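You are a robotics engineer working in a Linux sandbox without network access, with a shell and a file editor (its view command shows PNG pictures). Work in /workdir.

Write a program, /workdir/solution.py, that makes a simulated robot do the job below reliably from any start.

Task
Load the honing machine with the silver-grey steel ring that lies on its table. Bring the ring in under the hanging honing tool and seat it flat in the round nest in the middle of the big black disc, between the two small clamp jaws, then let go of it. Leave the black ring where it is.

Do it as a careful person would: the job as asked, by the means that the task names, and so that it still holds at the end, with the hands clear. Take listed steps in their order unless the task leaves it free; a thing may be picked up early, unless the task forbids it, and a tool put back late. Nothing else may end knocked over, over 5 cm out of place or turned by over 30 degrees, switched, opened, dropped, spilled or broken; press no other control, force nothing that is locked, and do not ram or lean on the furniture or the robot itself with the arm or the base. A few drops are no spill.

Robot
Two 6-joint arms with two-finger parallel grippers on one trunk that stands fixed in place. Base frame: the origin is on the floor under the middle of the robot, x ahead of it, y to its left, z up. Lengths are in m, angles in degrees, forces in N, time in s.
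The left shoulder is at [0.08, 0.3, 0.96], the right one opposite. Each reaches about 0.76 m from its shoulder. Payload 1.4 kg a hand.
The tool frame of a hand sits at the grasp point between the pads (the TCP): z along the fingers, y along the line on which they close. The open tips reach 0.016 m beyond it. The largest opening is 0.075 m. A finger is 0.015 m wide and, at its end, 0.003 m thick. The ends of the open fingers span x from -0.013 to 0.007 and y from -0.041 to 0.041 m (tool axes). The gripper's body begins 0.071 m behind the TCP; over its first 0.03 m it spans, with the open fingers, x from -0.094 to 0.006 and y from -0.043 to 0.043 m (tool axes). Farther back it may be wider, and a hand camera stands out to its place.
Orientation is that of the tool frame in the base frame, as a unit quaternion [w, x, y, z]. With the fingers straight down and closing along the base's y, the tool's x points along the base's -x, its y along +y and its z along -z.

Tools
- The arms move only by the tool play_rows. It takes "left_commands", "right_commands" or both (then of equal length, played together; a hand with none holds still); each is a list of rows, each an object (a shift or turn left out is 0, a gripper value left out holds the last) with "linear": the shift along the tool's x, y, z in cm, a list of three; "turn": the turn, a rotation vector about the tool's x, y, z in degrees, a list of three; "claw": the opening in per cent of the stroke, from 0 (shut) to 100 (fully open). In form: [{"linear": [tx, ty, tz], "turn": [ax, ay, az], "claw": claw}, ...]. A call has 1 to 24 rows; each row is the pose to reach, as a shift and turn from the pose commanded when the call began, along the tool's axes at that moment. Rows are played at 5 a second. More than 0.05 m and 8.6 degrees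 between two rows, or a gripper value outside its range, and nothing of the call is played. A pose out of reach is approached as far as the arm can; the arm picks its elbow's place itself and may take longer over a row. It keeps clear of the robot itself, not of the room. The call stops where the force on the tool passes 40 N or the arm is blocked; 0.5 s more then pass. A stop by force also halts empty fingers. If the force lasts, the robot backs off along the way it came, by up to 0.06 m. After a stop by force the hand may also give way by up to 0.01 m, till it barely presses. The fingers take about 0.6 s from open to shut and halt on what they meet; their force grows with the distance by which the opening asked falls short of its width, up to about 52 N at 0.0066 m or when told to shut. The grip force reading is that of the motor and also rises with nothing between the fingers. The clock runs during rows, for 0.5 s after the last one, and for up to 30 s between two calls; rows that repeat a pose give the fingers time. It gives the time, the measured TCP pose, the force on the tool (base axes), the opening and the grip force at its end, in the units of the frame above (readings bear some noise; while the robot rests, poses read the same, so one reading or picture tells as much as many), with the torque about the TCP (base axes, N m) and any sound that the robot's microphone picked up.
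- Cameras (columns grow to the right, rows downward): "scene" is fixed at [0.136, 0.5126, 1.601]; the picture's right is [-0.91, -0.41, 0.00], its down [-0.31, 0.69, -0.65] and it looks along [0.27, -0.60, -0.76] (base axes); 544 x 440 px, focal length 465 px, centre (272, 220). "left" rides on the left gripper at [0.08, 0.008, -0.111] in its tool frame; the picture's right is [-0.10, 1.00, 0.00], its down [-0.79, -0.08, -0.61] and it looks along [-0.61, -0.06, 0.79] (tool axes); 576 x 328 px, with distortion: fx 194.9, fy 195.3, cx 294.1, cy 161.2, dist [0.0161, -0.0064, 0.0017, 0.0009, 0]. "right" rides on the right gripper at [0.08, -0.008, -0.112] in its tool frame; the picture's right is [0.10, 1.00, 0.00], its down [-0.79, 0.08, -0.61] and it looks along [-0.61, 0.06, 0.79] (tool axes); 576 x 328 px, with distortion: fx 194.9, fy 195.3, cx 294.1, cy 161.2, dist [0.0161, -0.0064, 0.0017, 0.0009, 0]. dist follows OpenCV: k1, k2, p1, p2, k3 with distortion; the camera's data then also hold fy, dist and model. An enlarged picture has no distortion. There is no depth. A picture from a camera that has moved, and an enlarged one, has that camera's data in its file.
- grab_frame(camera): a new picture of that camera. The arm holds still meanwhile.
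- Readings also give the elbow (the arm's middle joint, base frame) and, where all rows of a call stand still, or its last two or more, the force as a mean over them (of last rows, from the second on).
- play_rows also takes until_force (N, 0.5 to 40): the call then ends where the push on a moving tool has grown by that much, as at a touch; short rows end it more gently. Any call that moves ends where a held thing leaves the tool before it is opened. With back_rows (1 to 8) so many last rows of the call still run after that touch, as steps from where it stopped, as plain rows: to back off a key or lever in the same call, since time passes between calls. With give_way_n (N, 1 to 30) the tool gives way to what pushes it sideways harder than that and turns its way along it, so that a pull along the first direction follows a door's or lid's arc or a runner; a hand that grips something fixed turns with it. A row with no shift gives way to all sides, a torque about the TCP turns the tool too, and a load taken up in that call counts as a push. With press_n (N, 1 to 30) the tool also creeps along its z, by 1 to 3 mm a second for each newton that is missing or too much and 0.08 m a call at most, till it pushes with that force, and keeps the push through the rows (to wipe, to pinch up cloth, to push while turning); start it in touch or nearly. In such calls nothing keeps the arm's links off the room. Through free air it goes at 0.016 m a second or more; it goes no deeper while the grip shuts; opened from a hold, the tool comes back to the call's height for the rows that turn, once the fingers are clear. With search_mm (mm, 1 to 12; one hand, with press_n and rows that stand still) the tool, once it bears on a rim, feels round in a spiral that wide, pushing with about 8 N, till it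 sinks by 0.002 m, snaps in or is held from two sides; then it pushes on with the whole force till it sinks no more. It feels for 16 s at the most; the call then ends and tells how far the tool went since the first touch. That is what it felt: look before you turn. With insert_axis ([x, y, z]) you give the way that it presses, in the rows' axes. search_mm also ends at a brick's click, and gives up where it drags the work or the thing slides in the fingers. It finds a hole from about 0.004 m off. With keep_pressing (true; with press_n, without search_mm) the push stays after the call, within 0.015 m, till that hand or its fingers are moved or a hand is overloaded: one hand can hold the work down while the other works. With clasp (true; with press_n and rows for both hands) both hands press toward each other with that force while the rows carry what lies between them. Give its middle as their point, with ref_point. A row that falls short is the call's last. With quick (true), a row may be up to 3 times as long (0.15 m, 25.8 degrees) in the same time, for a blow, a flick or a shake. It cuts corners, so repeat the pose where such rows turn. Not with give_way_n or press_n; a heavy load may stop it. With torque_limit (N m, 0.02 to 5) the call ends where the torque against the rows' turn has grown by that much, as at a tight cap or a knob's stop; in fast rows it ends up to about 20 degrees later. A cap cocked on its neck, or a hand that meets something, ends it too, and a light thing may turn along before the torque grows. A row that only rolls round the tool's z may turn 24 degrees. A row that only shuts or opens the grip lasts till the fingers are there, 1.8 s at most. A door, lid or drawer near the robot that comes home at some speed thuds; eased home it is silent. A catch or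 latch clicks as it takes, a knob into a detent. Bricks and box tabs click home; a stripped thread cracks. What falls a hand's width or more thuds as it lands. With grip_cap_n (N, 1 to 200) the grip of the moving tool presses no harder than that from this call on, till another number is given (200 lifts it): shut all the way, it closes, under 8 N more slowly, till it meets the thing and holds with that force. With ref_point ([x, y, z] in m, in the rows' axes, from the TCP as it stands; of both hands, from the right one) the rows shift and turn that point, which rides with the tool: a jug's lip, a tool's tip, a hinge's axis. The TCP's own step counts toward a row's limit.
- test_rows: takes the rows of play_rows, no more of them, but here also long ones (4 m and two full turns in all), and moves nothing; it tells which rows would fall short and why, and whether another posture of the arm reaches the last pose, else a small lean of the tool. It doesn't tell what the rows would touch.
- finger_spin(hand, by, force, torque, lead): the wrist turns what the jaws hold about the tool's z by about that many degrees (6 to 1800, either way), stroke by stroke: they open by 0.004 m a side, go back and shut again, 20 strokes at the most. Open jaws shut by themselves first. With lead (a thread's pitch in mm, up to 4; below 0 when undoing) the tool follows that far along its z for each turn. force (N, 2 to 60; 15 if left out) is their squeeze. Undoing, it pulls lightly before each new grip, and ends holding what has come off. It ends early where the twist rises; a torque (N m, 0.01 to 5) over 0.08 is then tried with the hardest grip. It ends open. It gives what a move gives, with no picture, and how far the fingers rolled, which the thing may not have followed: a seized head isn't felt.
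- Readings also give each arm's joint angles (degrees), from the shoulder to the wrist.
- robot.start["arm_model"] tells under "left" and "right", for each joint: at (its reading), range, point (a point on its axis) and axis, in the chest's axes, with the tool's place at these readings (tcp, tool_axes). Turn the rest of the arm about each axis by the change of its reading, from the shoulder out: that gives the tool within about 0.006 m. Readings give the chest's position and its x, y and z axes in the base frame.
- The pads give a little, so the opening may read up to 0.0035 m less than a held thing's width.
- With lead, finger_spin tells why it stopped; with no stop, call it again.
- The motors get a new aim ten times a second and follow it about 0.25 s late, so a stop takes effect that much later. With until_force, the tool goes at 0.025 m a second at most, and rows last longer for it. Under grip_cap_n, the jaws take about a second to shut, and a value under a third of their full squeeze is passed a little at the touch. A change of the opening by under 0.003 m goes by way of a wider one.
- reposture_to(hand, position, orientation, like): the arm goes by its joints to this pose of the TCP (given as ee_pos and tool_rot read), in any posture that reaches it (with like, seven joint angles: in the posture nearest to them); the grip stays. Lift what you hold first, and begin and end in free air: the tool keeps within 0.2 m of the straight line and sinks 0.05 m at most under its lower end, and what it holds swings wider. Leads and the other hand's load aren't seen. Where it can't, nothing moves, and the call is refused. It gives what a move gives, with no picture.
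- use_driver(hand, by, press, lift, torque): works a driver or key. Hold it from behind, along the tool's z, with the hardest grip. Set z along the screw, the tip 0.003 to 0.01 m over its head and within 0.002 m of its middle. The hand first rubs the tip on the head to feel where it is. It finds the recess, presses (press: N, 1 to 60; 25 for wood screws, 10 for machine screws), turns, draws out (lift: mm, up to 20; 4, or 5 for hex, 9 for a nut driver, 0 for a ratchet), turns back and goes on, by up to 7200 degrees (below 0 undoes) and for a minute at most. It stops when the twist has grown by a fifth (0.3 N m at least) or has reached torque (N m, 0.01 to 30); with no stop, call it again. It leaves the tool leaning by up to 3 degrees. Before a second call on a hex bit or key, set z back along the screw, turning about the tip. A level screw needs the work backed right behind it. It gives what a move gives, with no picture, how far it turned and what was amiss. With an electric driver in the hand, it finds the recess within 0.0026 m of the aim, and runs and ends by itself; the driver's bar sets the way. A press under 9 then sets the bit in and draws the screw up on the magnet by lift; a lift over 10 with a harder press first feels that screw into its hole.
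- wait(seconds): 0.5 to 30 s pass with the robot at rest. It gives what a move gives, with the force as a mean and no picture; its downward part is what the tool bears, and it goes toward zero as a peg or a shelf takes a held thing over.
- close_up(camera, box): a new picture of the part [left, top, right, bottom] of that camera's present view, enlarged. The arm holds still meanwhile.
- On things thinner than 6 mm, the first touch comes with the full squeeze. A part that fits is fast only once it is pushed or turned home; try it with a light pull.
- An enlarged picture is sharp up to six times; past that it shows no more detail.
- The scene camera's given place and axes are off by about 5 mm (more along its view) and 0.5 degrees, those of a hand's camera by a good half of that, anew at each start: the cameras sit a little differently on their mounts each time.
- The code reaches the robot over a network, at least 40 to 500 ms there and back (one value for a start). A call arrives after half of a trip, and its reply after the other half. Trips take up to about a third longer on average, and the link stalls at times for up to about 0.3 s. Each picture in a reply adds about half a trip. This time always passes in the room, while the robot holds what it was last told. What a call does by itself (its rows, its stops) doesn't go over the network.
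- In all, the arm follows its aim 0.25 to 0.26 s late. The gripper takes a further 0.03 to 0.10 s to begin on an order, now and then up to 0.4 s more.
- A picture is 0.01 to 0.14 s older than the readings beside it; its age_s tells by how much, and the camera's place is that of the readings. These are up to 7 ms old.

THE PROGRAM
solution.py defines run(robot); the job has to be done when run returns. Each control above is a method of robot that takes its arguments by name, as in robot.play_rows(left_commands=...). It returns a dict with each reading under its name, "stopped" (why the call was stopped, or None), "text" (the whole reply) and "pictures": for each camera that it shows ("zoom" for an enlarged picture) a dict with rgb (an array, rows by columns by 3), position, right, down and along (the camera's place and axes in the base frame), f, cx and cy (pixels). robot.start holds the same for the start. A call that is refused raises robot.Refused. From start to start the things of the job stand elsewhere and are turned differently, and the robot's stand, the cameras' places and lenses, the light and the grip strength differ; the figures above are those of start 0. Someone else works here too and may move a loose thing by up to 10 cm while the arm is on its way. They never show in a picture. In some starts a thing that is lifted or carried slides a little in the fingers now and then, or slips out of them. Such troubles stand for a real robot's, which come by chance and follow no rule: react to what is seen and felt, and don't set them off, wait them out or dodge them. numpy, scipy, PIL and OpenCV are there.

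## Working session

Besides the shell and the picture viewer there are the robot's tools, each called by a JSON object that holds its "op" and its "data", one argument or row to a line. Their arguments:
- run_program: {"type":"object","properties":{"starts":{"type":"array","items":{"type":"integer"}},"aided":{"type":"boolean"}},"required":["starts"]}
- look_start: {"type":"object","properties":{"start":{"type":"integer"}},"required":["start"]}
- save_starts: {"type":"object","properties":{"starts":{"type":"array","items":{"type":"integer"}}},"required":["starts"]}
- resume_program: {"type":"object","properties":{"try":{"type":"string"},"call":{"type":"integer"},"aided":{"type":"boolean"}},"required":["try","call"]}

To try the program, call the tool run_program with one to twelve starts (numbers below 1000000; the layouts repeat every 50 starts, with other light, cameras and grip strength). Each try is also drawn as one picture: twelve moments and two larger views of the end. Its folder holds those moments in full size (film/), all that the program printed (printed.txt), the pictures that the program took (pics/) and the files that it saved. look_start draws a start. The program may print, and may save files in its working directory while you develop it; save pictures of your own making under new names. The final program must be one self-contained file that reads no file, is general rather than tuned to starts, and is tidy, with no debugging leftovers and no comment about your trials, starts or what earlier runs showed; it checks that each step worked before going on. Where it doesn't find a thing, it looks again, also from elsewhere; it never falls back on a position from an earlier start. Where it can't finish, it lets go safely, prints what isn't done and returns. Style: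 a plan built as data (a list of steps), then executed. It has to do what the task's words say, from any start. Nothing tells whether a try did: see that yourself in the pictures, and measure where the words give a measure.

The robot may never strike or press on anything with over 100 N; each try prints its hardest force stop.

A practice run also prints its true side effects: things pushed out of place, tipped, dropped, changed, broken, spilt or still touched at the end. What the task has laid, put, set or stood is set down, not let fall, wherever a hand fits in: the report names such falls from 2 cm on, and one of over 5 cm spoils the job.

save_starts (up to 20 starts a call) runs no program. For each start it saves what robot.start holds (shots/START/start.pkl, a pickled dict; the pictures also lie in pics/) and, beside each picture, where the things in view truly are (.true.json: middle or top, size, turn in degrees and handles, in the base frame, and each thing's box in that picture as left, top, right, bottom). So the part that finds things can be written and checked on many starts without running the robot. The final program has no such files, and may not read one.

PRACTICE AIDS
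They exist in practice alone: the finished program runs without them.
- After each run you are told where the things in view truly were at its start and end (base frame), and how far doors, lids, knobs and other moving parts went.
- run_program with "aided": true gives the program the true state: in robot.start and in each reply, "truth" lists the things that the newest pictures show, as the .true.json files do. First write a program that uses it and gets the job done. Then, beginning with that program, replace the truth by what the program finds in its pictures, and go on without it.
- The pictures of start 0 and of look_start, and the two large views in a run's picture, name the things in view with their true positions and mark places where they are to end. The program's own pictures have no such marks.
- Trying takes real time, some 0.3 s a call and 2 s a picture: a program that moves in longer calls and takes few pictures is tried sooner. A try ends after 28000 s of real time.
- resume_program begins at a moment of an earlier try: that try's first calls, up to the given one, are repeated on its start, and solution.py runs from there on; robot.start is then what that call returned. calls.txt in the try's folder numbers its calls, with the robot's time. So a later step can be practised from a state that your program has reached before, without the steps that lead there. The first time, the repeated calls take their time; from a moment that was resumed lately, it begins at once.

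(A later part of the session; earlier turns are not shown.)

```bash
cd /workdir && cat src/a_vision.py src/b_things.py
```

```text
"""Load the honing machine: seat the silver-grey ring in the nest under the honing tool.

The ring and the nest are found by fitting their edges to camera pictures. The hand comes in steeply
slanted, so that it passes under the honing tool, and is steered by what its own camera sees.
Lengths are in m and angles in degrees unless a table says otherwise.
"""

from collections import Counter, namedtuple
from itertools import product

import cv2
import numpy as np
from scipy.spatial.transform import Rotation

# ---------------------------------------------------------------------------------------- geometry

UP = np.array([0.0, 0.0, 1.0])


def unit(v):
    return v / np.maximum(np.linalg.norm(v, axis=-1, keepdims=True), 1e-12)


def turn(vector):
    """Rotation matrix of a rotation vector."""
    return cv2.Rodrigues(np.radians(np.array(vector, float)))[0]


def turn_of(matrix):
    """Rotation vector of a rotation matrix."""
    return Rotation.from_matrix(matrix).as_rotvec(degrees=True)


def bearing(vector):
    return np.degrees(np.arctan2(vector[1], vector[0]))


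def hand_axes(yaw, slant):
    """Tool axes with the fingers slanted from straight down towards the yaw, closing level."""
    return turn([0, 0, yaw]) @ turn([0, 180 - slant, 0])


class Pose:
    """A place and three axes."""

    def __init__(self, place=(0, 0, 0), axes=np.eye(3)):
        self.place, self.axes = np.array(place, float), np.array(axes, float)

    def __matmul__(self, other):
        return Pose(self.outward(other.place), self.axes @ other.axes)

    def inverse(self):
        return Pose(-self.place @ self.axes, self.axes.T)

    def outward(self, points):
        return np.asarray(points) @ self.axes.T + self.place

    def inward(self, points):
        return (np.asarray(points) - self.place) @ self.axes

    def shifted(self, shift):
        return Pose(self.place + shift, self.axes)

    def towards(self, other, share):
        swing = turn_of(other.axes @ self.axes.T)
        return Pose(self.place + share * (other.place - self.place), turn(share * swing) @ self.axes)

    def steps_to(self, other, shift, swing):
        """How many steps of at most this shift and swing lead to the other pose."""
        return max(np.linalg.norm(other.place - self.place) / shift,
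                   np.linalg.norm(turn_of(other.axes @ self.axes.T)) / swing)

    def tilt(self):
        return np.degrees(np.arccos(np.clip(self.axes[2, 2], -1, 1)))


# ------------------------------------------------------------------------------------------ vision

class View:
    """A picture together with its camera."""

    def __init__(self, picture):
        self.camera = Pose(picture["position"], np.array([picture["right"], picture["down"], picture["along"]]).T)
        self.dist = picture.get("dist")
        self.focal = np.array([picture["f"], picture.get("fy", picture["f"])], float)
        self.centre = np.array([picture["cx"], picture["cy"]], float) - (0.5 if self.dist is None else 0.0)
        self.grey = np.asarray(picture["rgb"], np.float32).mean(axis=2)
        self.tone = cv2.GaussianBlur(np.log(self.grey + 30.0), (0, 0), 0.6)
        self.size = np.array(self.grey.shape[::-1])

    def project(self, points):
        local = self.camera.inward(points)
        xy = np.clip(local[..., :2] / np.maximum(local[..., 2:], 1e-3), -2.0, 2.0)
        if self.dist is not None:
            k1, k2, p1, p2, k3 = self.dist
            x, y, r2 = xy[..., 0], xy[..., 1], (xy ** 2).sum(-1)
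            gain = 1 + r2 * (k1 + r2 * (k2 + r2 * k3))
            xy = np.stack([x * gain + 2 * p1 * x * y + p2 * (r2 + 2 * x * x),
                           y * gain + 2 * p2 * x * y + p1 * (r2 + 2 * y * y)], -1)
        return xy * self.focal + self.centre

    def shows(self, pixels, margin=2):
        return ((pixels >= margin) & (pixels <= self.size - 1 - margin)).all(-1)

    def sample(self, image, pixels):
        flat = pixels.reshape(len(pixels), -1, 2).astype(np.float32)
        values = cv2.remap(image, flat, None, cv2.INTER_LINEAR, borderMode=cv2.BORDER_REPLICATE)
        return values.reshape(pixels.shape[:-1])

    def box_round(self, points):
        """The box of the picture's shape that holds the points, enlarging six times at most."""
        pixels = self.project(points)
        low, high = pixels.min(0), pixels.max(0)
        size = self.size * np.clip(((high - low) / self.size).max(), 1 / 6, 0.9)
        corner = np.clip((low + high - size) / 2, 0, self.size - 1 - size)
        return [int(v) for v in (*corner, *(corner + size))]


def circle(radius, height, count=24, shift=0.0, arc=(0, 360)):
    angle = np.radians(np.linspace(*arc, count + 1))
    return np.c_[shift + radius * np.cos(angle), radius * np.sin(angle), np.full(count + 1, height)]


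class Turned:
    """A round part, given in mm by its section (radius, height), its edge circles (radius, height),
    its walls (radius, bottom, top) and any further edge lines."""

    CELL = 0.00025

    def __init__(self, section, circles, walls, lines=()):
        self.walls, self.lines, self.round = walls, list(lines), not lines
        for radius, height in circles:
            count = int(np.clip(radius * 1.2, 18, 90))
            self.lines.append(circle(radius * (1 + (np.pi / count) ** 2 / 3), height, count))
        section = np.array(section) / 1000
        (self.radius, self.top), self.bottom = section.max(0), section[:, 1].min()
        self.low = self.bottom - 0.002
        cells = np.round((section - [0, self.low]) / self.CELL).astype(np.int32)
        mask = np.zeros(cells.max(0)[::-1] + 8, np.uint8)
        cv2.fillPoly(mask, [cells], 1)
        self.mask = cv2.erode(mask, np.ones((3, 3), np.uint8)) > 0

    def hull(self, margin):
        """Points that enclose the part with a margin."""
        return np.vstack([circle(self.radius + margin, z) for z in (self.bottom - margin, self.top + margin)])

    def hides(self, points, eye):
        """Which points this part hides from the eye, both in its own frame."""
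        steps = np.r_[np.arange(0.0007, 0.01, 0.0007), np.arange(0.01, 0.14, 0.002)]
        ray = points[:, None] + unit(eye - points)[:, None] * steps[:, None]
        col = np.round(np.hypot(ray[..., 0], ray[..., 1]) / self.CELL).astype(int)
        row = np.round((ray[..., 2] - self.low) / self.CELL).astype(int)
        rows, cols = self.mask.shape
        return self.mask[row.clip(0, rows - 1), col.clip(0, cols - 1)].any(1)

    def edges(self, eye):
        """Starts and ends of the short edge pieces seen from the eye."""
        lines = list(self.lines)
        for radius, bottom, top in self.walls:
            spread = np.arccos(min(1.0, radius / 1000 / np.hypot(*eye[:2])))
            for angle in np.arctan2(eye[1], eye[0]) + np.array([-spread, spread]):
                x, y = radius * np.cos(angle), radius * np.sin(angle)
                lines.append(np.linspace([x, y, bottom], [x, y, top], int((top - bottom) / 2.5) + 1))
        starts, ends = np.vstack([line[:-1] for line in lines]) / 1000, np.vstack([line[1:] for line in lines]) / 1000
        seen = ~self.hides((starts + ends) / 2, eye)
        return starts[seen], ends[seen]


class Fingers:
    """The outline of the open fingers in the tool frame, from that of one finger in mm."""

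    round = False

    def __init__(self, opening, outline):
        starts, ends = [], []
        for a, b in zip(outline[:-1], outline[1:]):
            line = np.linspace(a, b, int(np.linalg.norm(np.subtract(a, b)) / 2.5) + 2) / 1000 + [0, opening / 2, 0]
            starts += [line[:-1], line[:-1] * [1, -1, 1]]
            ends += [line[1:], line[1:] * [1, -1, 1]]
        self.starts, self.ends = np.vstack(starts), np.vstack(ends)

    def edges(self, eye):
        return self.starts, self.ends


def edge_peaks(view, a, b, normal, reach):
    """Offsets and strengths of the contrast steps across the picture pieces from a to b."""
    offsets = np.arange(-reach - 2, reach + 3)
    along = a[:, None] + (b - a)[:, None] * np.linspace(0.05, 0.95, 8)[:, None]
    across = along[:, :, None] + normal[:, None, None] * offsets[:, None]
    profile = view.sample(view.tone, across).mean(1)
    slope = np.abs(profile[:, 2:] - profile[:, :-2]) / 2
    before, here, after = slope[:, :-2], slope[:, 1:-1], slope[:, 2:]
    peak = (here > before) & (here >= after) & (here > 0.004)
    shift = np.where(peak, 0.5 * (before - after) / np.minimum(before - 2 * here + after, -1e-9), 0)
    strength = np.where(peak, here / (here + 0.025), 0)
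    best = np.argsort(-strength, axis=1)[:, :max(3, reach // 3)]
    return np.take_along_axis(offsets[2:-2] + shift, best, 1), np.take_along_axis(strength, best, 1)


def fit(view, part, guess, place_spread, turn_spread, behind=()):
    """The pose near the guess at which the part's edges lie best on the picture's, and its support (0 to 1).

    The spreads tell how far off the guess may be; behind lists the (part, pose) that may hide it.
    """
    scale = np.array([place_spread] * 3 + [turn_spread] * 2 + [0 if part.round else turn_spread])
    rng = np.random.default_rng(0)

    def posed(x):
        return Pose(guess.place + x[:3] * scale[:3], guess.axes @ turn(x[3:] * scale[3:]))

    state, support = np.zeros(6), 0.0
    for width in (1.0, 0.35, 0.1, 0.03):
        pose = posed(state)
        starts, ends = part.edges(pose.inward(view.camera.place))
        middles = (starts + ends) / 2
        a, b, m = (view.project(pose.outward(p)) for p in (starts, ends, middles))
        keep = view.shows(m) & (np.linalg.norm(b - a, axis=1) > 0.2)
        for other, at in behind:
            keep &= ~other.hides(at.inward(pose.outward(middles)), at.inward(view.camera.place))
        if keep.sum() < 12:
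            return guess, 0.0
        a, b, m, middles = a[keep], b[keep], m[keep], middles[keep]
        normal = unit(b - a)[:, ::-1] * [-1, 1]
        jac = np.stack([((view.project(posed(state + d).outward(middles)) - m) * normal).sum(1)
                        for d in 0.01 * np.eye(6)], 1) / 0.01
        travel = width * np.percentile(np.linalg.norm(jac, axis=1), 90)
        offsets, strength = edge_peaks(view, a, b, normal, int(np.clip(2.5 * travel, 5, 110)))

        def match(steps, blur):
            miss = offsets - (steps @ jac.T)[..., None]
            pull = strength * np.exp(-0.5 * (miss / blur) ** 2)
            nearest = pull.argmax(-1)[..., None]
            weight = np.take_along_axis(pull, nearest, -1)[..., 0]
            score = weight.sum(-1) - 0.5 * ((state + steps) ** 2).sum(-1)
            return score, weight, np.take_along_axis(miss, nearest, -1)[..., 0]

        blur = max(1.0, travel / 5)
        steps = np.vstack([np.zeros(6), width * rng.normal(size=(int(3000 * width), 6))])
        scores = np.concatenate([match(chunk, blur)[0] for chunk in np.array_split(steps, 10)])
        steps = np.vstack([steps[:1], steps[np.argsort(-scores)[:int(60 * width) + 4]]])
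        for blur in np.geomspace(blur, max(0.9, blur / 4), 10):
            _, weight, miss = match(steps, blur)
            weight = weight / blur ** 2
            hessian = np.einsum("ng,gi,gj->nij", weight, jac, jac) + np.eye(6)
            steps += np.linalg.solve(hessian, ((weight * miss) @ jac - state - steps)[..., None])[..., 0]
        score, weight, _ = match(steps, blur)
        state, support = state + steps[score.argmax()], float(weight[score.argmax()].mean())
    return posed(state), support


def best_fit(view, part, tries, behind=()):
    """The best fit from these (guess, place spread, turn spread); the first clear one ends the search."""
    best = None, -1.0
    for guess, place_spread, turn_spread in tries:
        best = max(best, fit(view, part, guess, place_spread, turn_spread, behind), key=lambda found: found[1])
        if best[1] > 0.63:
            break
    return best


def circle_votes(view, frame, area, circles):
    """Likely centres of a set of level circles, best first, as (score, x, y) in the frame.

    A circle is (radius, height, shift along x, dark inside, first and last angle).
    """
    cell = 0.002
    pad = int(max(c[0] + abs(c[2]) for c in circles) / cell) + 3
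    xs, ys = (np.arange(round(lo / cell) - pad, round(hi / cell) + pad + 1) * cell for lo, hi in area)
    x, y = np.meshgrid(xs, ys, indexing="ij")
    total = np.zeros(x.shape, np.float32)
    for radius, height, shift, dark_inside, arc in circles:
        pixels = view.project(frame.outward(np.stack([x, y, np.full_like(x, height)], -1)))
        flat = cv2.GaussianBlur(view.sample(view.tone, pixels), (0, 0), 0.8)
        gx, gy = (g * view.shows(pixels) for g in np.gradient(flat))
        power = gx ** 2 + gy ** 2 + 0.02 ** 2
        angle = np.radians(np.linspace(*arc, 360))
        if dark_inside:
            pairs = [(gx / np.sqrt(power), np.cos(angle)), (gy / np.sqrt(power), np.sin(angle))]
        else:
            pairs = [((gx ** 2 - gy ** 2) / power, np.cos(2 * angle)), (2 * gx * gy / power, np.sin(2 * angle))]
        cells = np.round(pad + np.array([shift + radius * np.cos(angle), radius * np.sin(angle)]) / cell).astype(int)
        for field, weights in pairs:
            kernel = np.zeros((2 * pad + 1, 2 * pad + 1), np.float32)
            np.add.at(kernel, tuple(cells), weights / len(angle) / len(circles))
            total += cv2.filter2D(field.astype(np.float32), -1, kernel)
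    inner = np.s_[pad:-pad, pad:-pad]
    total, x, y = total[inner], x[inner], y[inner]
    peaks = total == cv2.dilate(total, np.ones((15, 15), np.uint8))
    return sorted(zip(total[peaks], x[peaks], y[peaks]), reverse=True)


# ------------------------------------------------------------------------- the shapes of the things
# The machine's frame has its origin in the middle of the nest's floor, x away from the robot, z up.
# A ring's frame has its origin in the middle of its lower face.

TABLE, DISC, RIM = -0.030, -0.018, 0.010
DISC_SHIFT, DISC_RADIUS = 0.05, 0.22
FULL = (0, 360)

RING = Turned(section=[(13.9, 1), (15, 0), (29.2, 0), (30, 0.9), (30, 21.1), (29.2, 22), (15, 22), (13.9, 21)],
              circles=[(29.25, 22), (30, 21.15), (14.9, 22), (13.9, 20.9), (30, 0.9), (29.15, 0)],
              walls=[(30, 1, 21)])
NEST_SHAPE = dict(section=[(17, -18), (47, -18), (47, -1), (46, 0), (44, 0), (44, 9), (43, 10), (33.4, 10),
                           (32, 8.5), (32, 0), (17, 0)],
                  circles=[(42.9, 10), (43.9, 9), (33.35, 10), (31.85, 8.5), (31.85, 0), (43.9, 0), (46, 0),
                           (47, -1), (47, -18)],
                  walls=[(43.9, 0, 9), (47, -18, -1)])
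NEST = Turned(**NEST_SHAPE)
NEST_ON_DISC = Turned(**NEST_SHAPE, lines=[circle(220, -30, 80, 50, (130, 230)), circle(220, -18, 80, 50, (115, 245))])
NEST_CIRCLES = [(DISC_RADIUS, (TABLE + DISC) / 2, DISC_SHIFT, True, (115, 245)),
                (0.044, RIM, 0, False, FULL), (0.033, RIM, 0, False, FULL)]

FINGER_OUTLINE = [(-19.7, 0, -0.7), (-9.3, 0, 11.3), (-4.7, 0, 16.2), (5.5, 0, 16), (6.3, 2.6, 16.3),
                  (5.8, 7.7, -10.7), (5.9, 14.7, -27.9)]

# What the hand must keep clear of: boxes (two corners, mirrored in y) and upright drums (x, y, radius, bottom, top).
BOXES = [((-0.265, 0.0, -0.100), (0.300, 0.290, TABLE)),  # table
         ((-0.265, 0.0, -0.100), (-0.257, 0.290, -0.020)),  # its front lip
         ((-0.265, 0.282, -0.100), (0.300, 0.290, -0.020)),  # its side lips
         ((-0.013, 0.051, 0.010), (0.013, 0.080, 0.026)),  # clamp jaws
         ((-0.023, 0.080, DISC), (0.023, 0.220, 0.045)),  # clamp cylinders
         ((-0.090, 0.215, TABLE), (0.070, 0.290, 0.080)),  # valve blocks
         ((0.030, 0.037, 0.058), (0.070, 0.140, 0.120))]  # oil nozzles
DRUMS = [(DISC_SHIFT, 0.0, DISC_RADIUS, TABLE, DISC),  # disc
         (0.0, 0.0, 0.013, 0.162, 0.400)]  # honing tool
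NEST_DRUM = (0.0, 0.0, NEST.radius, DISC, RIM)

# The hand, in mm in the tool frame; a finger's y counts from its pad.
TIP = np.array([0.0055, 0.0, 0.016])
FINGER_EDGES = [[(6, 0, 16), (6, 3, 16), (6, 8, -11), (6, 15, -28), (6, 26, -55)],
                [(-5, 0, 16), (-20, 0, -1), (-50, 0, -35)]]
BODY = list(product((-94, -50, 6), (-43, -14, -7, 0, 7, 14, 43), (-60, -71, -101)))
CAMERA_CASE = list(product((-11, 11), (-11, 11), (-22, 0)))


def room(points, drums):
    """The least distance of these points, in the machine's frame, from the machine and further drums."""
    mirrored = np.c_[points[:, 0], np.abs(points[:, 1]), points[:, 2]]
    gaps = [np.maximum(low - mirrored, mirrored - high) for low, high in np.array(BOXES)]
    gaps += [np.c_[np.hypot(points[:, 0] - x, points[:, 1] - y) - radius,
                   np.maximum(bottom - points[:, 2], points[:, 2] - top)]
             for x, y, radius, bottom, top in DRUMS + drums]
    return min((np.linalg.norm(gap.clip(0), axis=1) + gap.max(1).clip(None, 0)).min() for gap in gaps)


def hold(slant, past):
    """The hand's pose in a ring's frame: lower tip corners at half height, this far past its middle."""
    axes = hand_axes(0, slant)
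    return Pose([past, 0, RING.top - 0.0105] - axes @ TIP, axes)


def approach(hand, over, behind):
    """The hand's pose this far over and behind its grip."""
    return hand.shifted(over * UP - behind * unit(np.cross(hand.axes[:, 1], UP)))


def pinched(ring, across):
    """A ring's pose once fingers that close along across have squared it; that is then its y."""
    up = unit(ring.axes[:, 2] - across * (across @ ring.axes[:, 2]))
    return Pose(ring.place + (ring.axes[:, 2] - up) * RING.top / 2, np.c_[np.cross(across, up), across, up])


def leaning(step_x, step_radius, low, high, side, gap):
    """A ring that stands on the level low and leans across a gap on the edge of a round step."""
    tilt = np.degrees(np.arctan2(high - low, gap))
    foot = Pose([step_x, 0, low], turn([0, 0, side])) @ Pose([step_radius + gap, 0, 0], turn([0, tilt, 0]))
    return foot @ Pose([-RING.radius, 0, 0])


# Where a ring may come to rest other than flat on the table or the disc; each group fits into one picture.
ODD_PLACES = [[Pose([0, 0, 0.002])]
              + [Pose([x, y, RIM]) for x in (0.0, -0.018, -0.036, 0.018) for y in (0.0, -0.018, 0.018)]
              + [leaning(0, 0.044, DISC, RIM, side, gap) for side in range(120, 241, 15) for gap in (0.03, 0.046)],
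              [leaning(DISC_SHIFT, DISC_RADIUS, TABLE, DISC, side, 0.044) for side in range(144, 217, 3)]]


def lying_rings(view, machine):
    """Poses of the rings that seem to lie flat on the table or on the disc, the clearest first."""
    found = []
    for floor, area in ((TABLE, ((-0.25, 0.0), (-0.28, 0.28))), (DISC, ((-0.18, -0.01), (-0.2, 0.2)))):
        circles = [(0.0143, floor + RING.top, 0, True, FULL), (0.0297, floor + RING.top, 0, False, FULL),
                   (RING.radius, floor, 0, False, FULL)]
        spots = [(x, y) for score, x, y in circle_votes(view, machine, area, circles)
                 if score > 0.3 and np.hypot(x, y) > 0.06
                 and (np.hypot(x - DISC_SHIFT, y) < DISC_RADIUS) == (floor == DISC)]
        found += [fit(view, RING, machine @ Pose([x, y, floor]), 0.003, 2) for x, y in spots[:3]]
    return [ring for ring, support in sorted(found, key=lambda f: -f[1]) if support > 0.45]


def brightness(view, ring):
    """How light a ring's upper face and near wall look."""
    side = bearing(ring.inward(view.camera.place))
    points = np.vstack([circle(0.022, RING.top), circle(RING.radius, RING.top / 2, arc=(side - 60, side + 60))])
    return np.percentile(view.sample(view.grey, view.project(ring.outward(points))), 70)


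def table_brightness(view, machine):
    pixels = view.project(machine.outward(np.linspace([-0.225, -0.25, TABLE], [-0.225, 0.25, TABLE], 40)))
    return np.percentile(view.sample(view.grey, pixels), 70)
```

```bash
cd /workdir && cat src/c_arm.py src/z_debug.py summ.py mont.py
```

```text
# ----------------------------------------------------------------------------------------- the arm

OPEN, LOOSE, SHUT = 0.075, 0.068, 0.045  # openings of the fingers
RING_WEIGHT = 3.77  # N


def eased(count):
    return (1 - np.cos(np.linspace(0, np.pi, count + 1)[1:])) / 2


class Arm:
    """One arm with its hand camera.

    The joints are soft, so each is aimed past its goal by what load and friction will take off.
    The hand's axes are read a few degrees wrong; twist holds what the camera has shown of that.
    """

    JOINTS = [0, 1, 3, 4, 5, 6]
    SHOULDER, ELBOW, WRIST = 1, 2, [3, 4]
    STIFFNESS = np.radians([80.0, 80.0, 80.0, 10.0, 10.0, 10.0])  # N m per degree
    STRAIGHTEST = 26.0  # the elbow's angle; straighter than this, the arm follows badly
    BEND = np.array([0.0, -0.5, 1.0, -0.5, 0.0, 0.0])  # bends the elbow and hardly moves the hand

    def __init__(self, robot, side):
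        self.robot, self.side = robot, side
        model, chest = robot.start["arm_model"][side], np.array(robot.start["chest position"])
        self.home = np.array(model["at"])[self.JOINTS]
        self.pivots = np.array(model["point"])[self.JOINTS] + chest
        self.hinges = unit(np.array(model["axis"])[self.JOINTS])
        self.home_pose = Pose(model["tcp"] + chest, turn(turn_of(np.array(model["tool_axes"]).T)))
        self.aim, self.trim, self.load = self.home.copy(), np.zeros(6), 0.0
        self.twist, self.mount_error = Pose(), Pose()
        self.take(robot.start)
        self.lens = View(robot.start["pictures"][side])
        self.mount = self.pose.inverse() @ self.lens.camera

    def take(self, reply):
        w, x, y, z = reply[f"{self.side}_tool_rot"]
        self.read = Pose(reply[f"{self.side}_ee_pos"], Rotation.from_quat([x, y, z, w]).as_matrix())
        self.joints = np.array(reply[f"{self.side}_joint angles"])[self.JOINTS]
        self.opening = reply[f"{self.side}_grip_width"]

    @property
    def pose(self):
        return self.read @ self.twist

    def forward(self, joints, point=(0, 0, 0)):
        """The tool's pose at these joint angles, and how a point of it moves and turns with each joint."""
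        link, hinges, pivots = Pose(), [], []
        for pivot, hinge, angle in zip(self.pivots, self.hinges, joints - self.home):
            hinges.append(link.axes @ hinge)
            pivots.append(link.outward(pivot))
            axes = turn(hinge * angle)
            link = link @ Pose(pivot - axes @ pivot, axes)
        pose = link @ self.home_pose @ self.twist
        return pose, np.radians(np.c_[np.cross(hinges, pose.outward(point) - pivots), np.degrees(hinges)].T)

    def solve(self, goal, joints, firmness=0.001):
        """Joint angles for a pose. Beyond reach, a degree of the axes weighs as much as firmness in m."""
        joints, weights = np.array(joints), np.repeat([1.0, firmness], 3)
        for _ in range(60):
            pose, jac = self.forward(joints)
            miss = weights * np.r_[goal.place - pose.place, turn_of(goal.axes @ pose.axes.T)]
            jac = jac * weights[:, None]
            step = np.linalg.lstsq(jac, miss, rcond=1e-4)[0]
            if joints[self.ELBOW] <= self.STRAIGHTEST and step[self.ELBOW] < 0:
                jac[:, self.ELBOW] = 0
                step = np.linalg.lstsq(jac, miss, rcond=1e-4)[0]
            joints += step / max(1.0, np.abs(step).max() / 15)
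            joints[self.ELBOW] = max(joints[self.ELBOW], self.STRAIGHTEST)
            if np.abs(step).max() < 0.01:
                break
        return joints

    def heading(self, place):
        """The yaw in which the arm stretches out towards a place."""
        return bearing(place - self.pivots[0])

    def spare_reach(self, goal):
        """How much farther than this pose the arm can reach, up to 0.03 m."""
        beyond = goal.shifted(0.03 * unit((goal.place - self.pivots[0]) * [1, 1, 0]))
        reached = self.forward(self.solve(beyond, self.joints, firmness=0.05))[0]
        return 0.03 - np.linalg.norm(beyond.place - reached.place)

    def points(self, opening):
        """Points all over the hand, in the tool frame."""
        finger = np.vstack([np.linspace(a, b, 5) for edge in FINGER_EDGES for a, b in zip(edge, edge[1:])])
        finger = finger / 1000 + [0, opening / 2, 0]
        case = self.mount.outward(np.array(CAMERA_CASE) / 1000)
        return np.vstack([finger, finger * [1, -1, 1], np.array(BODY) / 1000, case])

    def rest_aim(self, joints, load):
        """The aim that holds the joints at these angles under this share of the ring's weight."""
        rise = np.degrees(self.forward(joints, (0, 0, 0.011))[1][2])
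        return joints + self.trim + load * RING_WEIGHT * rise / self.STIFFNESS

    def friction(self, joints):
        """The angles by which the joints trail their aims; the shoulder's grows as the arm stretches."""
        return np.array([0.22, 1.2 - joints[self.ELBOW] / 230, 0.45, 0.55, 0.35, 0.33])

    def play(self, aims, opening=None):
        """Send the joints through these aims; tells why the arm was stopped, if it was."""
        claw = {} if opening is None else {"claw": 100 * opening / OPEN}
        spaced = []
        for a, b in zip([self.aim, *aims], aims):
            spaced += list(np.linspace(a, b, 2 + int(self.forward(a)[0].steps_to(self.forward(b)[0], 0.045, 7.5)))[1:])
        for first in range(0, len(spaced), 24):
            batch = spaced[first:first + 24]
            origin, *poses = (self.forward(aim)[0] @ self.twist.inverse() for aim in [self.aim, *batch])
            rows = [{"linear": (100 * origin.inward(pose.place)).tolist(),
                     "turn": turn_of(origin.axes.T @ pose.axes).tolist(), **claw} for pose in poses]
            reply = self.robot.play_rows(**{f"{self.side}_commands": rows})
            self.take(reply)
            self.aim = self.joints if reply["stopped"] else batch[-1]
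            if reply["stopped"]:
                return reply["stopped"]
        return None

    def follow(self, path, load, touching):
        """Take the joints along a path while the load changes evenly, and learn from what they miss."""
        previous, aims, friction = self.joints, [], self.friction(path[-1])
        lead = (self.aim - self.rest_aim(previous, self.load)).clip(-friction, friction)
        for joints, share in zip(path, eased(len(path))):
            lead = (np.where(joints == previous, 0.7, 1.0) * lead + 4 * (joints - previous)).clip(-friction, friction)
            aim = self.rest_aim(joints, self.load + share * (load - self.load)) + lead
            aims.append(aim + self.BEND * max(0.0, self.STRAIGHTEST - 2 - aim[self.ELBOW]))
            previous = joints
        self.load = load
        stopped = self.play(aims + aims[-1:] * 2)
        if not stopped and not touching:
            self.trim = (self.trim + 0.4 * (previous - self.joints)).clip(-0.6 * friction, 0.6 * friction)
        return stopped

    def move(self, goal, pace=0.025, load=None, touching=False):
        """Go straight to a pose, at up to pace per row, ending with this share of the ring's weight."""
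        start, load = self.pose, self.load if load is None else load
        path = [self.joints]
        for share in eased(2 + int(1.6 * start.steps_to(goal, pace, 6))):
            path.append(self.solve(start.towards(goal, share), path[-1]))
        return self.follow(path[1:], load, touching)

    def nudge(self, change=0.0, load=None, touching=False):
        """Turn some joints a little while the others rest, so that their friction cannot jolt the hand."""
        path = [self.joints + share * change for share in eased(4 + int(2 * np.abs(change).max()))]
        return self.follow(path, self.load if load is None else load, touching)

    def set_fingers(self, opening):
        return self.play([self.aim] * 4, opening)

    def rest(self):
        self.take(self.robot.wait(seconds=0.5))

    def look(self, points=None):
        """A picture from the hand's camera, enlarged round the points if any are given."""
        if points is None:
            view = View(self.robot.grab_frame(camera=self.side)["pictures"][self.side])
        else:
            self.lens.camera = self.pose @ self.mount_error @ self.mount
            view = View(self.robot.close_up(camera=self.side, box=self.lens.box_round(points))["pictures"]["zoom"])
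        view.camera = self.pose @ self.mount_error @ self.read.inverse() @ view.camera
        return view

    def square_up(self, seen):
        """Twist the hand's axes so that a thing just seen stands square; gives the move of all that was seen."""
        before = self.pose
        self.twist = Pose(axes=self.read.axes.T @ seen.axes.T @ before.axes)
        return self.pose @ before.inverse()




# ================= development logging only =================
import pickle, time
np.set_printoptions(precision=1, suppress=True, linewidth=220)
LOG = []
LINES = []
import builtins
def print(*a):
    t = ' '.join(str(x) for x in a); LINES.append(t)
    if not t.startswith((' ', '==')): builtins.print(t)
STATE = dict(step='', truth=None, t=0, job=None)
def _ang(R):
    y, r, p = Rotation.from_matrix(R).as_euler('ZXY', degrees=True); return np.array([y, (180 - p + 180) % 360 - 180, r])
def _truth():
    T = STATE['truth']
    if not T: return ''
    r = [t for t in T if t['name'] == 'raw ring']; n = STATE.get('nest')
    if not r or n is None: return ''
    return f"TRUE ring {1000*(np.array(r[0]['centre'])-n-[0,0,.011])} tilt {r[0].get('tilt')}"
class Spy:
    def __init__(s, robot):
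        s._r = robot; s.start = robot.start; s.Refused = robot.Refused; s.note(robot.start)
    def note(s, o):
        STATE['truth'] = o.get('truth') or STATE['truth']; STATE['t'] = o.get('t', STATE['t']); STATE['reply'] = o if 't' in o else STATE.get('reply')
        for t in o.get('truth') or []:
            if t['name'] == 'honing nest': STATE['nest'] = np.array(t['top'])
    def __getattr__(s, k):
        f = getattr(s._r, k)
        def g(**kw):
            STATE['calls'] = STATE.get('calls', 0) + 1
            o = f(**kw); s.note(o)
            if o.get('stopped'): print('      STOPPED', o['stopped'], '|', o['text'][:o['text'].index('t: ')])
            elif 'sound' in o.get('text', '').lower() or 'heard' in o.get('text', '').lower(): print('      SOUND', o['text'][-200:])
            for c, p in (o.get('pictures') or {}).items():
                LOG.append(dict(tag=STATE['step'][:22], cam=kw.get('camera'), pic=p, truth=o.get('truth'), fits=[], call=STATE['calls']))
            return o
        return g
_fit = fit
def fit(view, part, guess, a, b, behind=()):
    pose, sup = _fit(view, part, guess, a, b, behind)
    name = {id(RING): 'RING', id(NEST): 'NEST', id(NEST_ON_DISC): 'NEST_ON_DISC'}.get(id(part), 'FINGERS')
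    job = STATE['job']
    rel = 1000 * job.machine.inward(pose.place) if job.machine is not None else ''
    print(f"      fit {name} sup {sup:.2f} moved {1000*(pose.place-guess.place)} turned {turn_of(pose.axes@guess.axes.T)} in-machine {rel}")
    if LOG: LOG[-1]['fits'].append(dict(name=name, guess=(guess.place, guess.axes), pose=(pose.place, pose.axes), sup=sup, spread=(a, b), cam=view.camera.place, behind=[(o is RING, p.place, p.axes) for o, p in behind]))
    return pose, sup
_follow = Arm.follow
MOVES = []
def follow(self, path, load, touching):
    q0 = self.joints; trim = self.trim
    r = _follow(self, path, load, touching); goal = self.forward(path[-1])[0]
    h = turn([0, 0, -self.heading(self.pose.place)]); job = STATE['job']; m = (job.machine or Pose()).inverse() @ self.pose
    lag = self.aim - self.rest_aim(self.joints, self.load) + self.trim
    MOVES.append(dict(q0=q0, goal=path[-1], q=self.joints, lag=lag, load=load, touching=touching, trim=trim, step=STATE['step']))
    print(f"    #{STATE['calls']} t{STATE['t']} miss {1000*h@(self.pose.place-goal.place)} hand {1000*m.place} {_ang(m.axes)} ask {(path[-1]-q0).clip(-9,9)} got {(self.joints-q0).clip(-9,9)} lag {lag} elb {self.joints[2]} w {1000*self.opening:.1f} L{self.load}", _truth())
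    return r
Arm.follow = follow
_srn = Job.see_ring_and_nest
def srn(self, *a):
    r = _srn(self, *a); h = self.held.inverse()
    print(f"    SEEN ring {1000*r.place} tilt {np.degrees(r.axes[:2,2])} tip {1000*h.outward(TIP)} {_ang(h.axes)}", _truth())
    return r
Job.see_ring_and_nest = srn
_br = brightness
def brightness(view, ring):
    b = _br(view, ring); print(f"      brightness {b:.0f} white {table_brightness(view, STATE['job'].machine):.0f} at {1000*STATE['job'].machine.inward(ring.place)}"); return b
def _wrap(step):
    def f(job):
        STATE['step'] = step.name; STATE['job'] = job; print('==', step.name, 't', STATE['t'], 'call', STATE.get('calls', 0))
        r = step.action(job)
        if step.name == 'line up with the ring': print('    grip', _ang(job.grip.axes), 1000 * job.machine.inward(job.grip.outward(TIP)), 'ring', 1000 * job.machine.inward(job.ring.place), np.degrees(job.ring.axes[:2, 2]), _truth())
        if step.name in ('check the hold', 'bring the ring before the nest') and job.held is not None:
            h = job.held.inverse(); print('    held tip', 1000 * h.outward(TIP), _ang(h.axes), 'cost %.2f' % job.best_seat(job.held)[1], 'reach %.1f' % (1000 * job.arm.spare_reach(job.machine @ job.seat @ h)), 'seat', turn_of(job.seat.axes) if job.seat else None)
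        return r
    return step._replace(action=f)
PLAN = [_wrap(s) for s in PLAN]
_run = run
def run(robot):
    try: _run(Spy(robot))
    finally: pickle.dump(LOG, open('log.pkl', 'wb')); pickle.dump(MOVES, open('moves.pkl', 'wb')); open('debug.txt', 'w').write('\n'.join(LINES) + '\n')
import sys,glob,re,pickle,numpy as np
for d in sorted(glob.glob(f'runs/{sys.argv[1]}_start*'),key=lambda d:int(d.split('start')[1])):
    try: L=open(d+'/debug.txt').read().split('\n')
    except: print(d,'no debug'); continue
    step='';cen=0;tips=[];elb=[];msgs=[];held=''
    for l in L:
        l=re.sub(' +',' ',l)
        if l.startswith('=='): step=l[3:9]
        elif l.startswith(' #'):
            if step=='centre': cen+=1
            if step in('centre','lower '): elb.append(float(re.search(r'elb (\S+)',l).group(1)))
        elif l.startswith(' SEEN') or l.startswith(' held tip'):
            t=np.array(re.search(r'tip \[([^\]]*)\]',l).group(1).split(),float)
            if not tips or abs(t[2]-tips[-1][1])>2.5: tips.append((t[0],t[2],step))
            if l.startswith(' held'): held=l[l.index(']')+2:]
        elif l and not l.startswith(' '): msgs.append(l[:60])
    print(d.split('start')[1],'nudges',cen,'elb',(min(elb),max(elb)) if elb else '', 'tips',[(float(a),float(b),c) for a,b,c in tips],held,[m for m in msgs if not m.startswith('Done')])
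import sys,pickle,numpy as np,cv2
from PIL import Image
def mont(ims,cols,fn,labels=None,W=576,H=None):
    H=H or max(i.shape[0] for i in ims)
    out=np.zeros(((len(ims)+cols-1)//cols*H,cols*W,3),'uint8')
    for k,im in enumerate(ims):
        im=np.ascontiguousarray(im[:H,:W]).copy()
        if labels: cv2.putText(im,str(labels[k]),(4,14),0,0.5,(255,255,0),1)
        out[k//cols*H:k//cols*H+im.shape[0],k%cols*W:k%cols*W+im.shape[1]]=im
    Image.fromarray(out).save(fn)
if __name__=='__main__':
    L=pickle.load(open(sys.argv[1]+'/log.pkl','rb'))
    if len(sys.argv)>2: L=[l for l in L if l['tag'] in sys.argv[2:]]
    ims=[(l['pic']['rgb'] if l['cam']=='scene' else l['pic']['rgb'][::-1,::-1]) for l in L]
    ims=[(255*(i/255.)**.8).astype('uint8') for i in ims]
    ims=[i if i.shape[0]<=328 else i[56:384] for i in ims]
    mont(ims,3,'m1.png',[l['tag'] for l in L])
```

```bash
cd /workdir && ls runs | tail -30; sed -n '/== check the hold/,$p' runs/016_start13/debug.txt | grep -v "fit " | sed 's/  */ /g' | cut -c1-260 | tail -50
```

```text
010_start2
010_start3
010_start5
011_start4
011_start6
012_start10
012_start11
012_start12
012_start13
012_start14
012_start15
012_start6
012_start7
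012_start8
012_start9
013_start6
014_start13
014_start6
015_start9
016_start11
016_start13
016_start16
016_start17
016_start18
016_start19
016_start6
016_start8
017_start13
017_start18
017_start6
== free the hand t 151.6 call 88
 #89 t153.7 miss [-0.2 0.9 -1.5] hand [-226.8 -12.6 42.1] [-23. 63.8 -0.1] ask [-0. -1.1 -1.3 2.5 -0. -0.1] got [-0.2 -1. -0.9 2. -0.1 0. ] lag [ 0. -0.9 -0.8 0.7 -0.1 -0.4] elb 105.3 w 59.3 L1.0 TRUE ring [-211. -25. 17.] tilt 0
 #90 t155.1 miss [ 1. -0.9 -0.2] hand [-222.4 -17.3 33.3] [-22.9 64.1 0.1] ask [ 0.2 1.8 -0.6 -1.5 0.2 -0.1] got [ 0.3 2. -0.8 -1.5 0.6 -0.2] lag [ 0.2 0.5 -0.3 -0.7 0.1 -0.3] elb 104.5 w 59.3 L1.0 TRUE ring [-206. -27. 9.] tilt 0
 #91 t157.9 miss [-1.1 -0.2 2.5] hand [-223.7 -15.5 -4. ] [-23.2 64.1 -0.1] ask [-0.1 4.5 3.4 -7.9 -0.4 0.1] got [-0.2 4. 3.8 -7.8 -0.6 0.1] lag [-0.1 1.1 0. -0.7 -0.1 -0. ] elb 108.3 w 59.3 L1.0 TRUE ring [-208. -28. -28.] tilt 0
 #92 t159.8 miss [-0.9 -0.3 -1.5] hand [-224.9 -15. -6.1] [-23.5 63.5 -0.1] ask [0. 0. 0. 0. 0. 0.] got [-0.1 0. 0. 0.5 -0.3 -0.2] lag [ 0.1 0. -0. -0.8 0.3 0.2] elb 108.3 w 59.3 L0.0 TRUE ring [-209. -27. -30.] tilt 0
 #94 t165.0 miss [ 0.8 -1.3 0.8] hand [-282.3 8.1 85.8] [-23.7 63.8 -0. ] ask [ 2.1 -9. 6.9 9. 1.8 1.1] got [ 2.3 -9. 6.8 9. 1.7 0.9] lag [ 0.1 -0.9 0.6 0.5 0.4 0.5] elb 115.1 w 75.1 L0.0 TRUE ring [-209. -27. -30.] tilt 0
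== look over the table t 165.0 call 94
 #95 t168.0 miss [ 0.1 0.8 -2.1] hand [-279.5 30.6 97.9] [-6. 37.7 0.1] ask [-2.6 9. -9. 9. 3.3 9. ] got [-2.7 9. -9. 9. 3.3 9. ] lag [-0.2 0.4 -0.4 0.4 -0.2 0.4] elb 75.2 w 75.1 L0.0 TRUE ring [-209. -27. -30.] tilt 0
 brightness 20 white 155 at [-193.5 124.2 -32.4]
 brightness 82 white 155 at [-213.6 -20.1 -28.7]
 brightness 20 white 155 at [-193.5 124.2 -32.4]
 brightness 82 white 155 at [-213.6 -20.1 -28.7]
 brightness 89 white 142 at [-211. -20.7 -29.8]
== line up with the ring t 168.0 call 97
 #98 t172.6 miss [ 0.5 -0.7 2.8] hand [-243.1 -8.1 66.1] [-22.5 66.4 -0.2] ask [ 1.3 -7.3 9. -9. -3.3 -9. ] got [ 1.4 -7.6 9. -9. -3. -9. ] lag [-0.2 0.7 0.6 -0.6 -0.6 -0.5] elb 110.3 w 75.1 L0.0 TRUE ring [-209. -27. -30.] tilt 0
 #100 t174.6 miss [-0.3 -0.1 -0.4] hand [-230.1 -12.8 40.5] [-22.8 67.2 -0.2] ask [-0.2 6.3 -0.7 -6.5 -0.2 -0.6] got [-0.3 6.3 -0.6 -6.3 -0.5 -0.5] lag [-0.2 0.6 -0.5 -0.9 -0.1 -0.4] elb 109.7 w 75.1 L0.0 TRUE ring [-209. -27. -30.] tilt 0
 grip [-22.7 67.2 0. ] [-213.6 -19.7 -18.3] ring [-211. -20.7 -29.8] [-1.3 0.1] TRUE ring [-209. -27. -30.] tilt 0
== grip the ring t 174.6 call 101
 #102 t177.6 miss [ 0.3 -0.1 2.2] hand [-225. -15.1 -4.9] [-22.7 67.4 -0.2] ask [-0.4 6.9 2.1 -9. -0.1 -0.3] got [-0.4 6.6 2.2 -9. -0.2 -0.1] lag [-0.2 0.9 0.4 -0.8 -0.2 -0.6] elb 111.9 w 75.1 L0.0 TRUE ring [-209. -27. -30.] tilt 0
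 #103 t179.0 miss [ 0.2 -0. -0. ] hand [-225. -15. -7.1] [-22.8 67.2 0.1] ask [ 0. 0.3 -0.1 -0. 0.1 -0.2] got [ 0.1 0.3 -0.1 -0.1 0.2 -0.2] lag [-0.1 0.7 -0.1 -0.7 -0.1 -0.5] elb 111.8 w 75.1 L0.0 TRUE ring [-209. -27. -30.] tilt 0
== lift the ring t 180.6 call 104
 #105 t182.4 miss [ 0.5 -0.2 0.7] hand [-224.6 -16. -5.2] [-22.7 67.6 -0. ] ask [0. 0. 0. 0. 0. 0.] got [ 0. 0. 0. -0.1 0.1 0.2] lag [-0. 0.2 -0. -0.2 -0.1 -0.4] elb 111.8 w 59.1 L0.9 TRUE ring [-209. -26. -30.] tilt 0
 #106 t184.7 miss [-0.4 0.1 -1.2] hand [-224.9 -15.7 33.6] [-22.9 67.4 0.1] ask [ 0. -5.2 -2.9 8.1 0. -0. ] got [ 0. -5.1 -2.9 8.3 -0.3 -0.2] lag [ 0.1 -0.8 -0.5 0.1 0.2 -0.3] elb 108.9 w 59.1 L1.0 TRUE ring [-209. -26. 8.] tilt 0
== check the hold t 184.7 call 106
 held tip [-0.8 0.1 12.5] [-0. 66.7 0. ] cost 5.62 reach 5.7 seat [ -0.6 -3. -22.5]
== bring the ring before the nest t 184.7 call 107
 #108 t188.5 miss [-0.8 0.5 0.1] hand [-108.6 2.7 45.9] [-7.5 66.8 0.2] ask [-5.9 9. -9. 9. 8.2 4.9] got [-5.8 9. -9. 9. 8.6 4.8] lag [-0.3 1.1 -0.8 0.6 0.1 0.4] elb 72.6 w 59.1 L1.0 TRUE ring [-93. -6. 20.] tilt 1
 SEEN ring [-93.1 -3.7 19.8] tilt [0.7 0.1] tip [-0.7 -0.2 12.6] [-0. 66.4 0. ] TRUE ring [-93. -6. 20.] tilt 1
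 held tip [-0.7 -0.2 12.6] [-0. 66.4 0. ] cost 2.34 reach 1.4 seat [ 0. 0. -22.2]
== bring the ring under the tool t 188.5 call 109
 #110 t193.1 miss [0.5 0.2 3.4] hand [-10.7 4.3 46.1] [-22. 68.2 -0. ] ask [-8.3 9. -9. 9. -9. -9. ] got [-8.3 9. -9. 9. -9. -9. ] lag [-0.3 1.3 -0.2 0.1 -0.6 -0.5] elb 27.3 w 59.1 L1.0 TRUE ring [-1. 0. 21.] tilt 2
== centre the ring over the nest t 193.1 call 110
 SEEN ring [-0.3 -0.4 21.7] tilt [-1.7 -0.2] tip [-0.3 -0.3 13.4] [-0. 66.7 0. ] TRUE ring [-1. 0. 21.] tilt 2
 #112 t195.3 miss [-0.1 -0. -7.2] hand [-12.5 3.6 40.5] [-22.1 68.5 0.8] ask [ 0. 0. 0. -0.4 0. 0. ] got [ 0. -0.4 2.3 -2.2 0.1 0. ] lag [-0.1 0.8 -2.4 1. -0.3 -0.1] elb 29.6 w 59.1 L1.0 TRUE ring [-2. 0. 15.] tilt 2
 SEEN ring [-1.5 0.3 15.1] tilt [-1.8 -0.1] tip [-0.4 -0.1 12.5] [-0. 66.6 0. ] TRUE ring [-2. 0. 15.] tilt 2
 #114 t197.6 miss [ 1. -0.9 2.3] hand [-12. 3.5 43.9] [-21.9 69.4 0.9] ask [ 0. 0. 0. -0.8 0. 0. ] got [ 0.1 -0.2 0.3 -1.3 0. 0. ] lag [-0.2 0.5 -0.6 0.4 -0.2 -0.1] elb 29.9 w 59.1 L1.0 TRUE ring [ 2. -1. 21.] tilt 3
 SEEN ring [ 2. -1.3 21.2] tilt [-3. 0.3] tip [-0.6 -0.1 12.5] [-0. 66.6 0. ] TRUE ring [ 2. -1. 21.] tilt 3
 #116 t199.8 miss [-1.1 0.3 0.2] hand [-13.9 4.6 42.2] [-22.1 68.7 0.9] ask [0. 0. 0. 0.6 0. 0. ] got [ 0. -0.7 1.2 0.2 0. 0. ] lag [-0.1 1.1 -1.5 1.3 -0.1 -0.1] elb 31.1 w 59.1 L1.0 TRUE ring [ 0. 0. 19.] tilt 2
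 SEEN ring [ 0.3 -0.4 19. ] tilt [-2.2 -0.1] tip [-0.4 -0. 12.4] [-0. 66.6 0. ] TRUE ring [ 0. 0. 19.] tilt 2
== lower the ring into the nest t 199.8 call 117
 #118 t202.5 miss [2.4 0.4 7.4] hand [-11.6 4.2 29.4] [-22. 67.8 0.9] ask [0. 1.7 0. 0. 0. 0. ] got [ 0. 2.1 -2. 0.8 0. 0. ] lag [-0.1 1.3 1.7 -0.4 -0.1 -0.1] elb 29.1 w 59.1 L1.0 TRUE ring [ 1. -1. 7.] tilt 2
 SEEN ring [ 1. -0.7 6.4] tilt [-0.6 -0.7] tip [-0.4 0.1 12.6] [-0. 67.6 0. ] TRUE ring [ 1. -1. 7.] tilt 2
 #120 t204.6 miss [-1.5 0.5 -2.4] hand [-12.9 4.6 28.1] [-22.2 67.5 0.9] ask [0. 0. 0. 0. 0. 0.] got [-0.1 -0.1 0.4 0.4 -0.1 -0.1] lag [ 0. 0.9 -0.6 -0.2 -0. 0. ] elb 29.5 w 59.1 L0.0 TRUE ring [ 0. -1. 6.] tilt 1
== let go t 204.6 call 120
 #122 t209.4 miss [ 1.2 0.5 -7. ] hand [-71.8 28.5 78. ] [-22. 67. 0.9] ask [ 0.2 -9. 9. -9. 0.2 0.1] got [ 0.2 -9. 9. -9. 0.2 0.1] lag [ 0.1 -1.2 0.7 -0.5 0.2 0.3] elb 66.2 w 68.2 L0.0 TRUE ring [2. 1. 0.] tilt 0
== check the seat t 209.4 call 122
 #123 t211.9 miss [ -1.4 -1.4 -12.1] hand [-98.2 26.1 67.9] [-15.6 48.4 0.3] ask [ 2. 9. -9. 9. 5.7 6.8] got [ 2.1 9. -9. 9. 5.8 6.9] lag [ 0. -0.5 1.1 -0.8 0.1 0.2] elb 28.6 w 68.2 L0.0 TRUE ring [2. 1. 0.] tilt 0
== withdraw t 211.9 call 124
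 #125 t215.7 miss [0.3 0.5 3.4] hand [-240. 68.4 123.4] [-15.9 40.7 0.1] ask [ 2.9 -9. 9. -0.5 0.2 3.5] got [ 3. -9. 9. -0.9 0.4 3.3] lag [ 0. -0.9 0.5 0.6 0. 0.4] elb 75.8 w 68.2 L0.0 TRUE ring [2. 1. 0.] tilt 0
Done: the ring lies flat in the nest.
```

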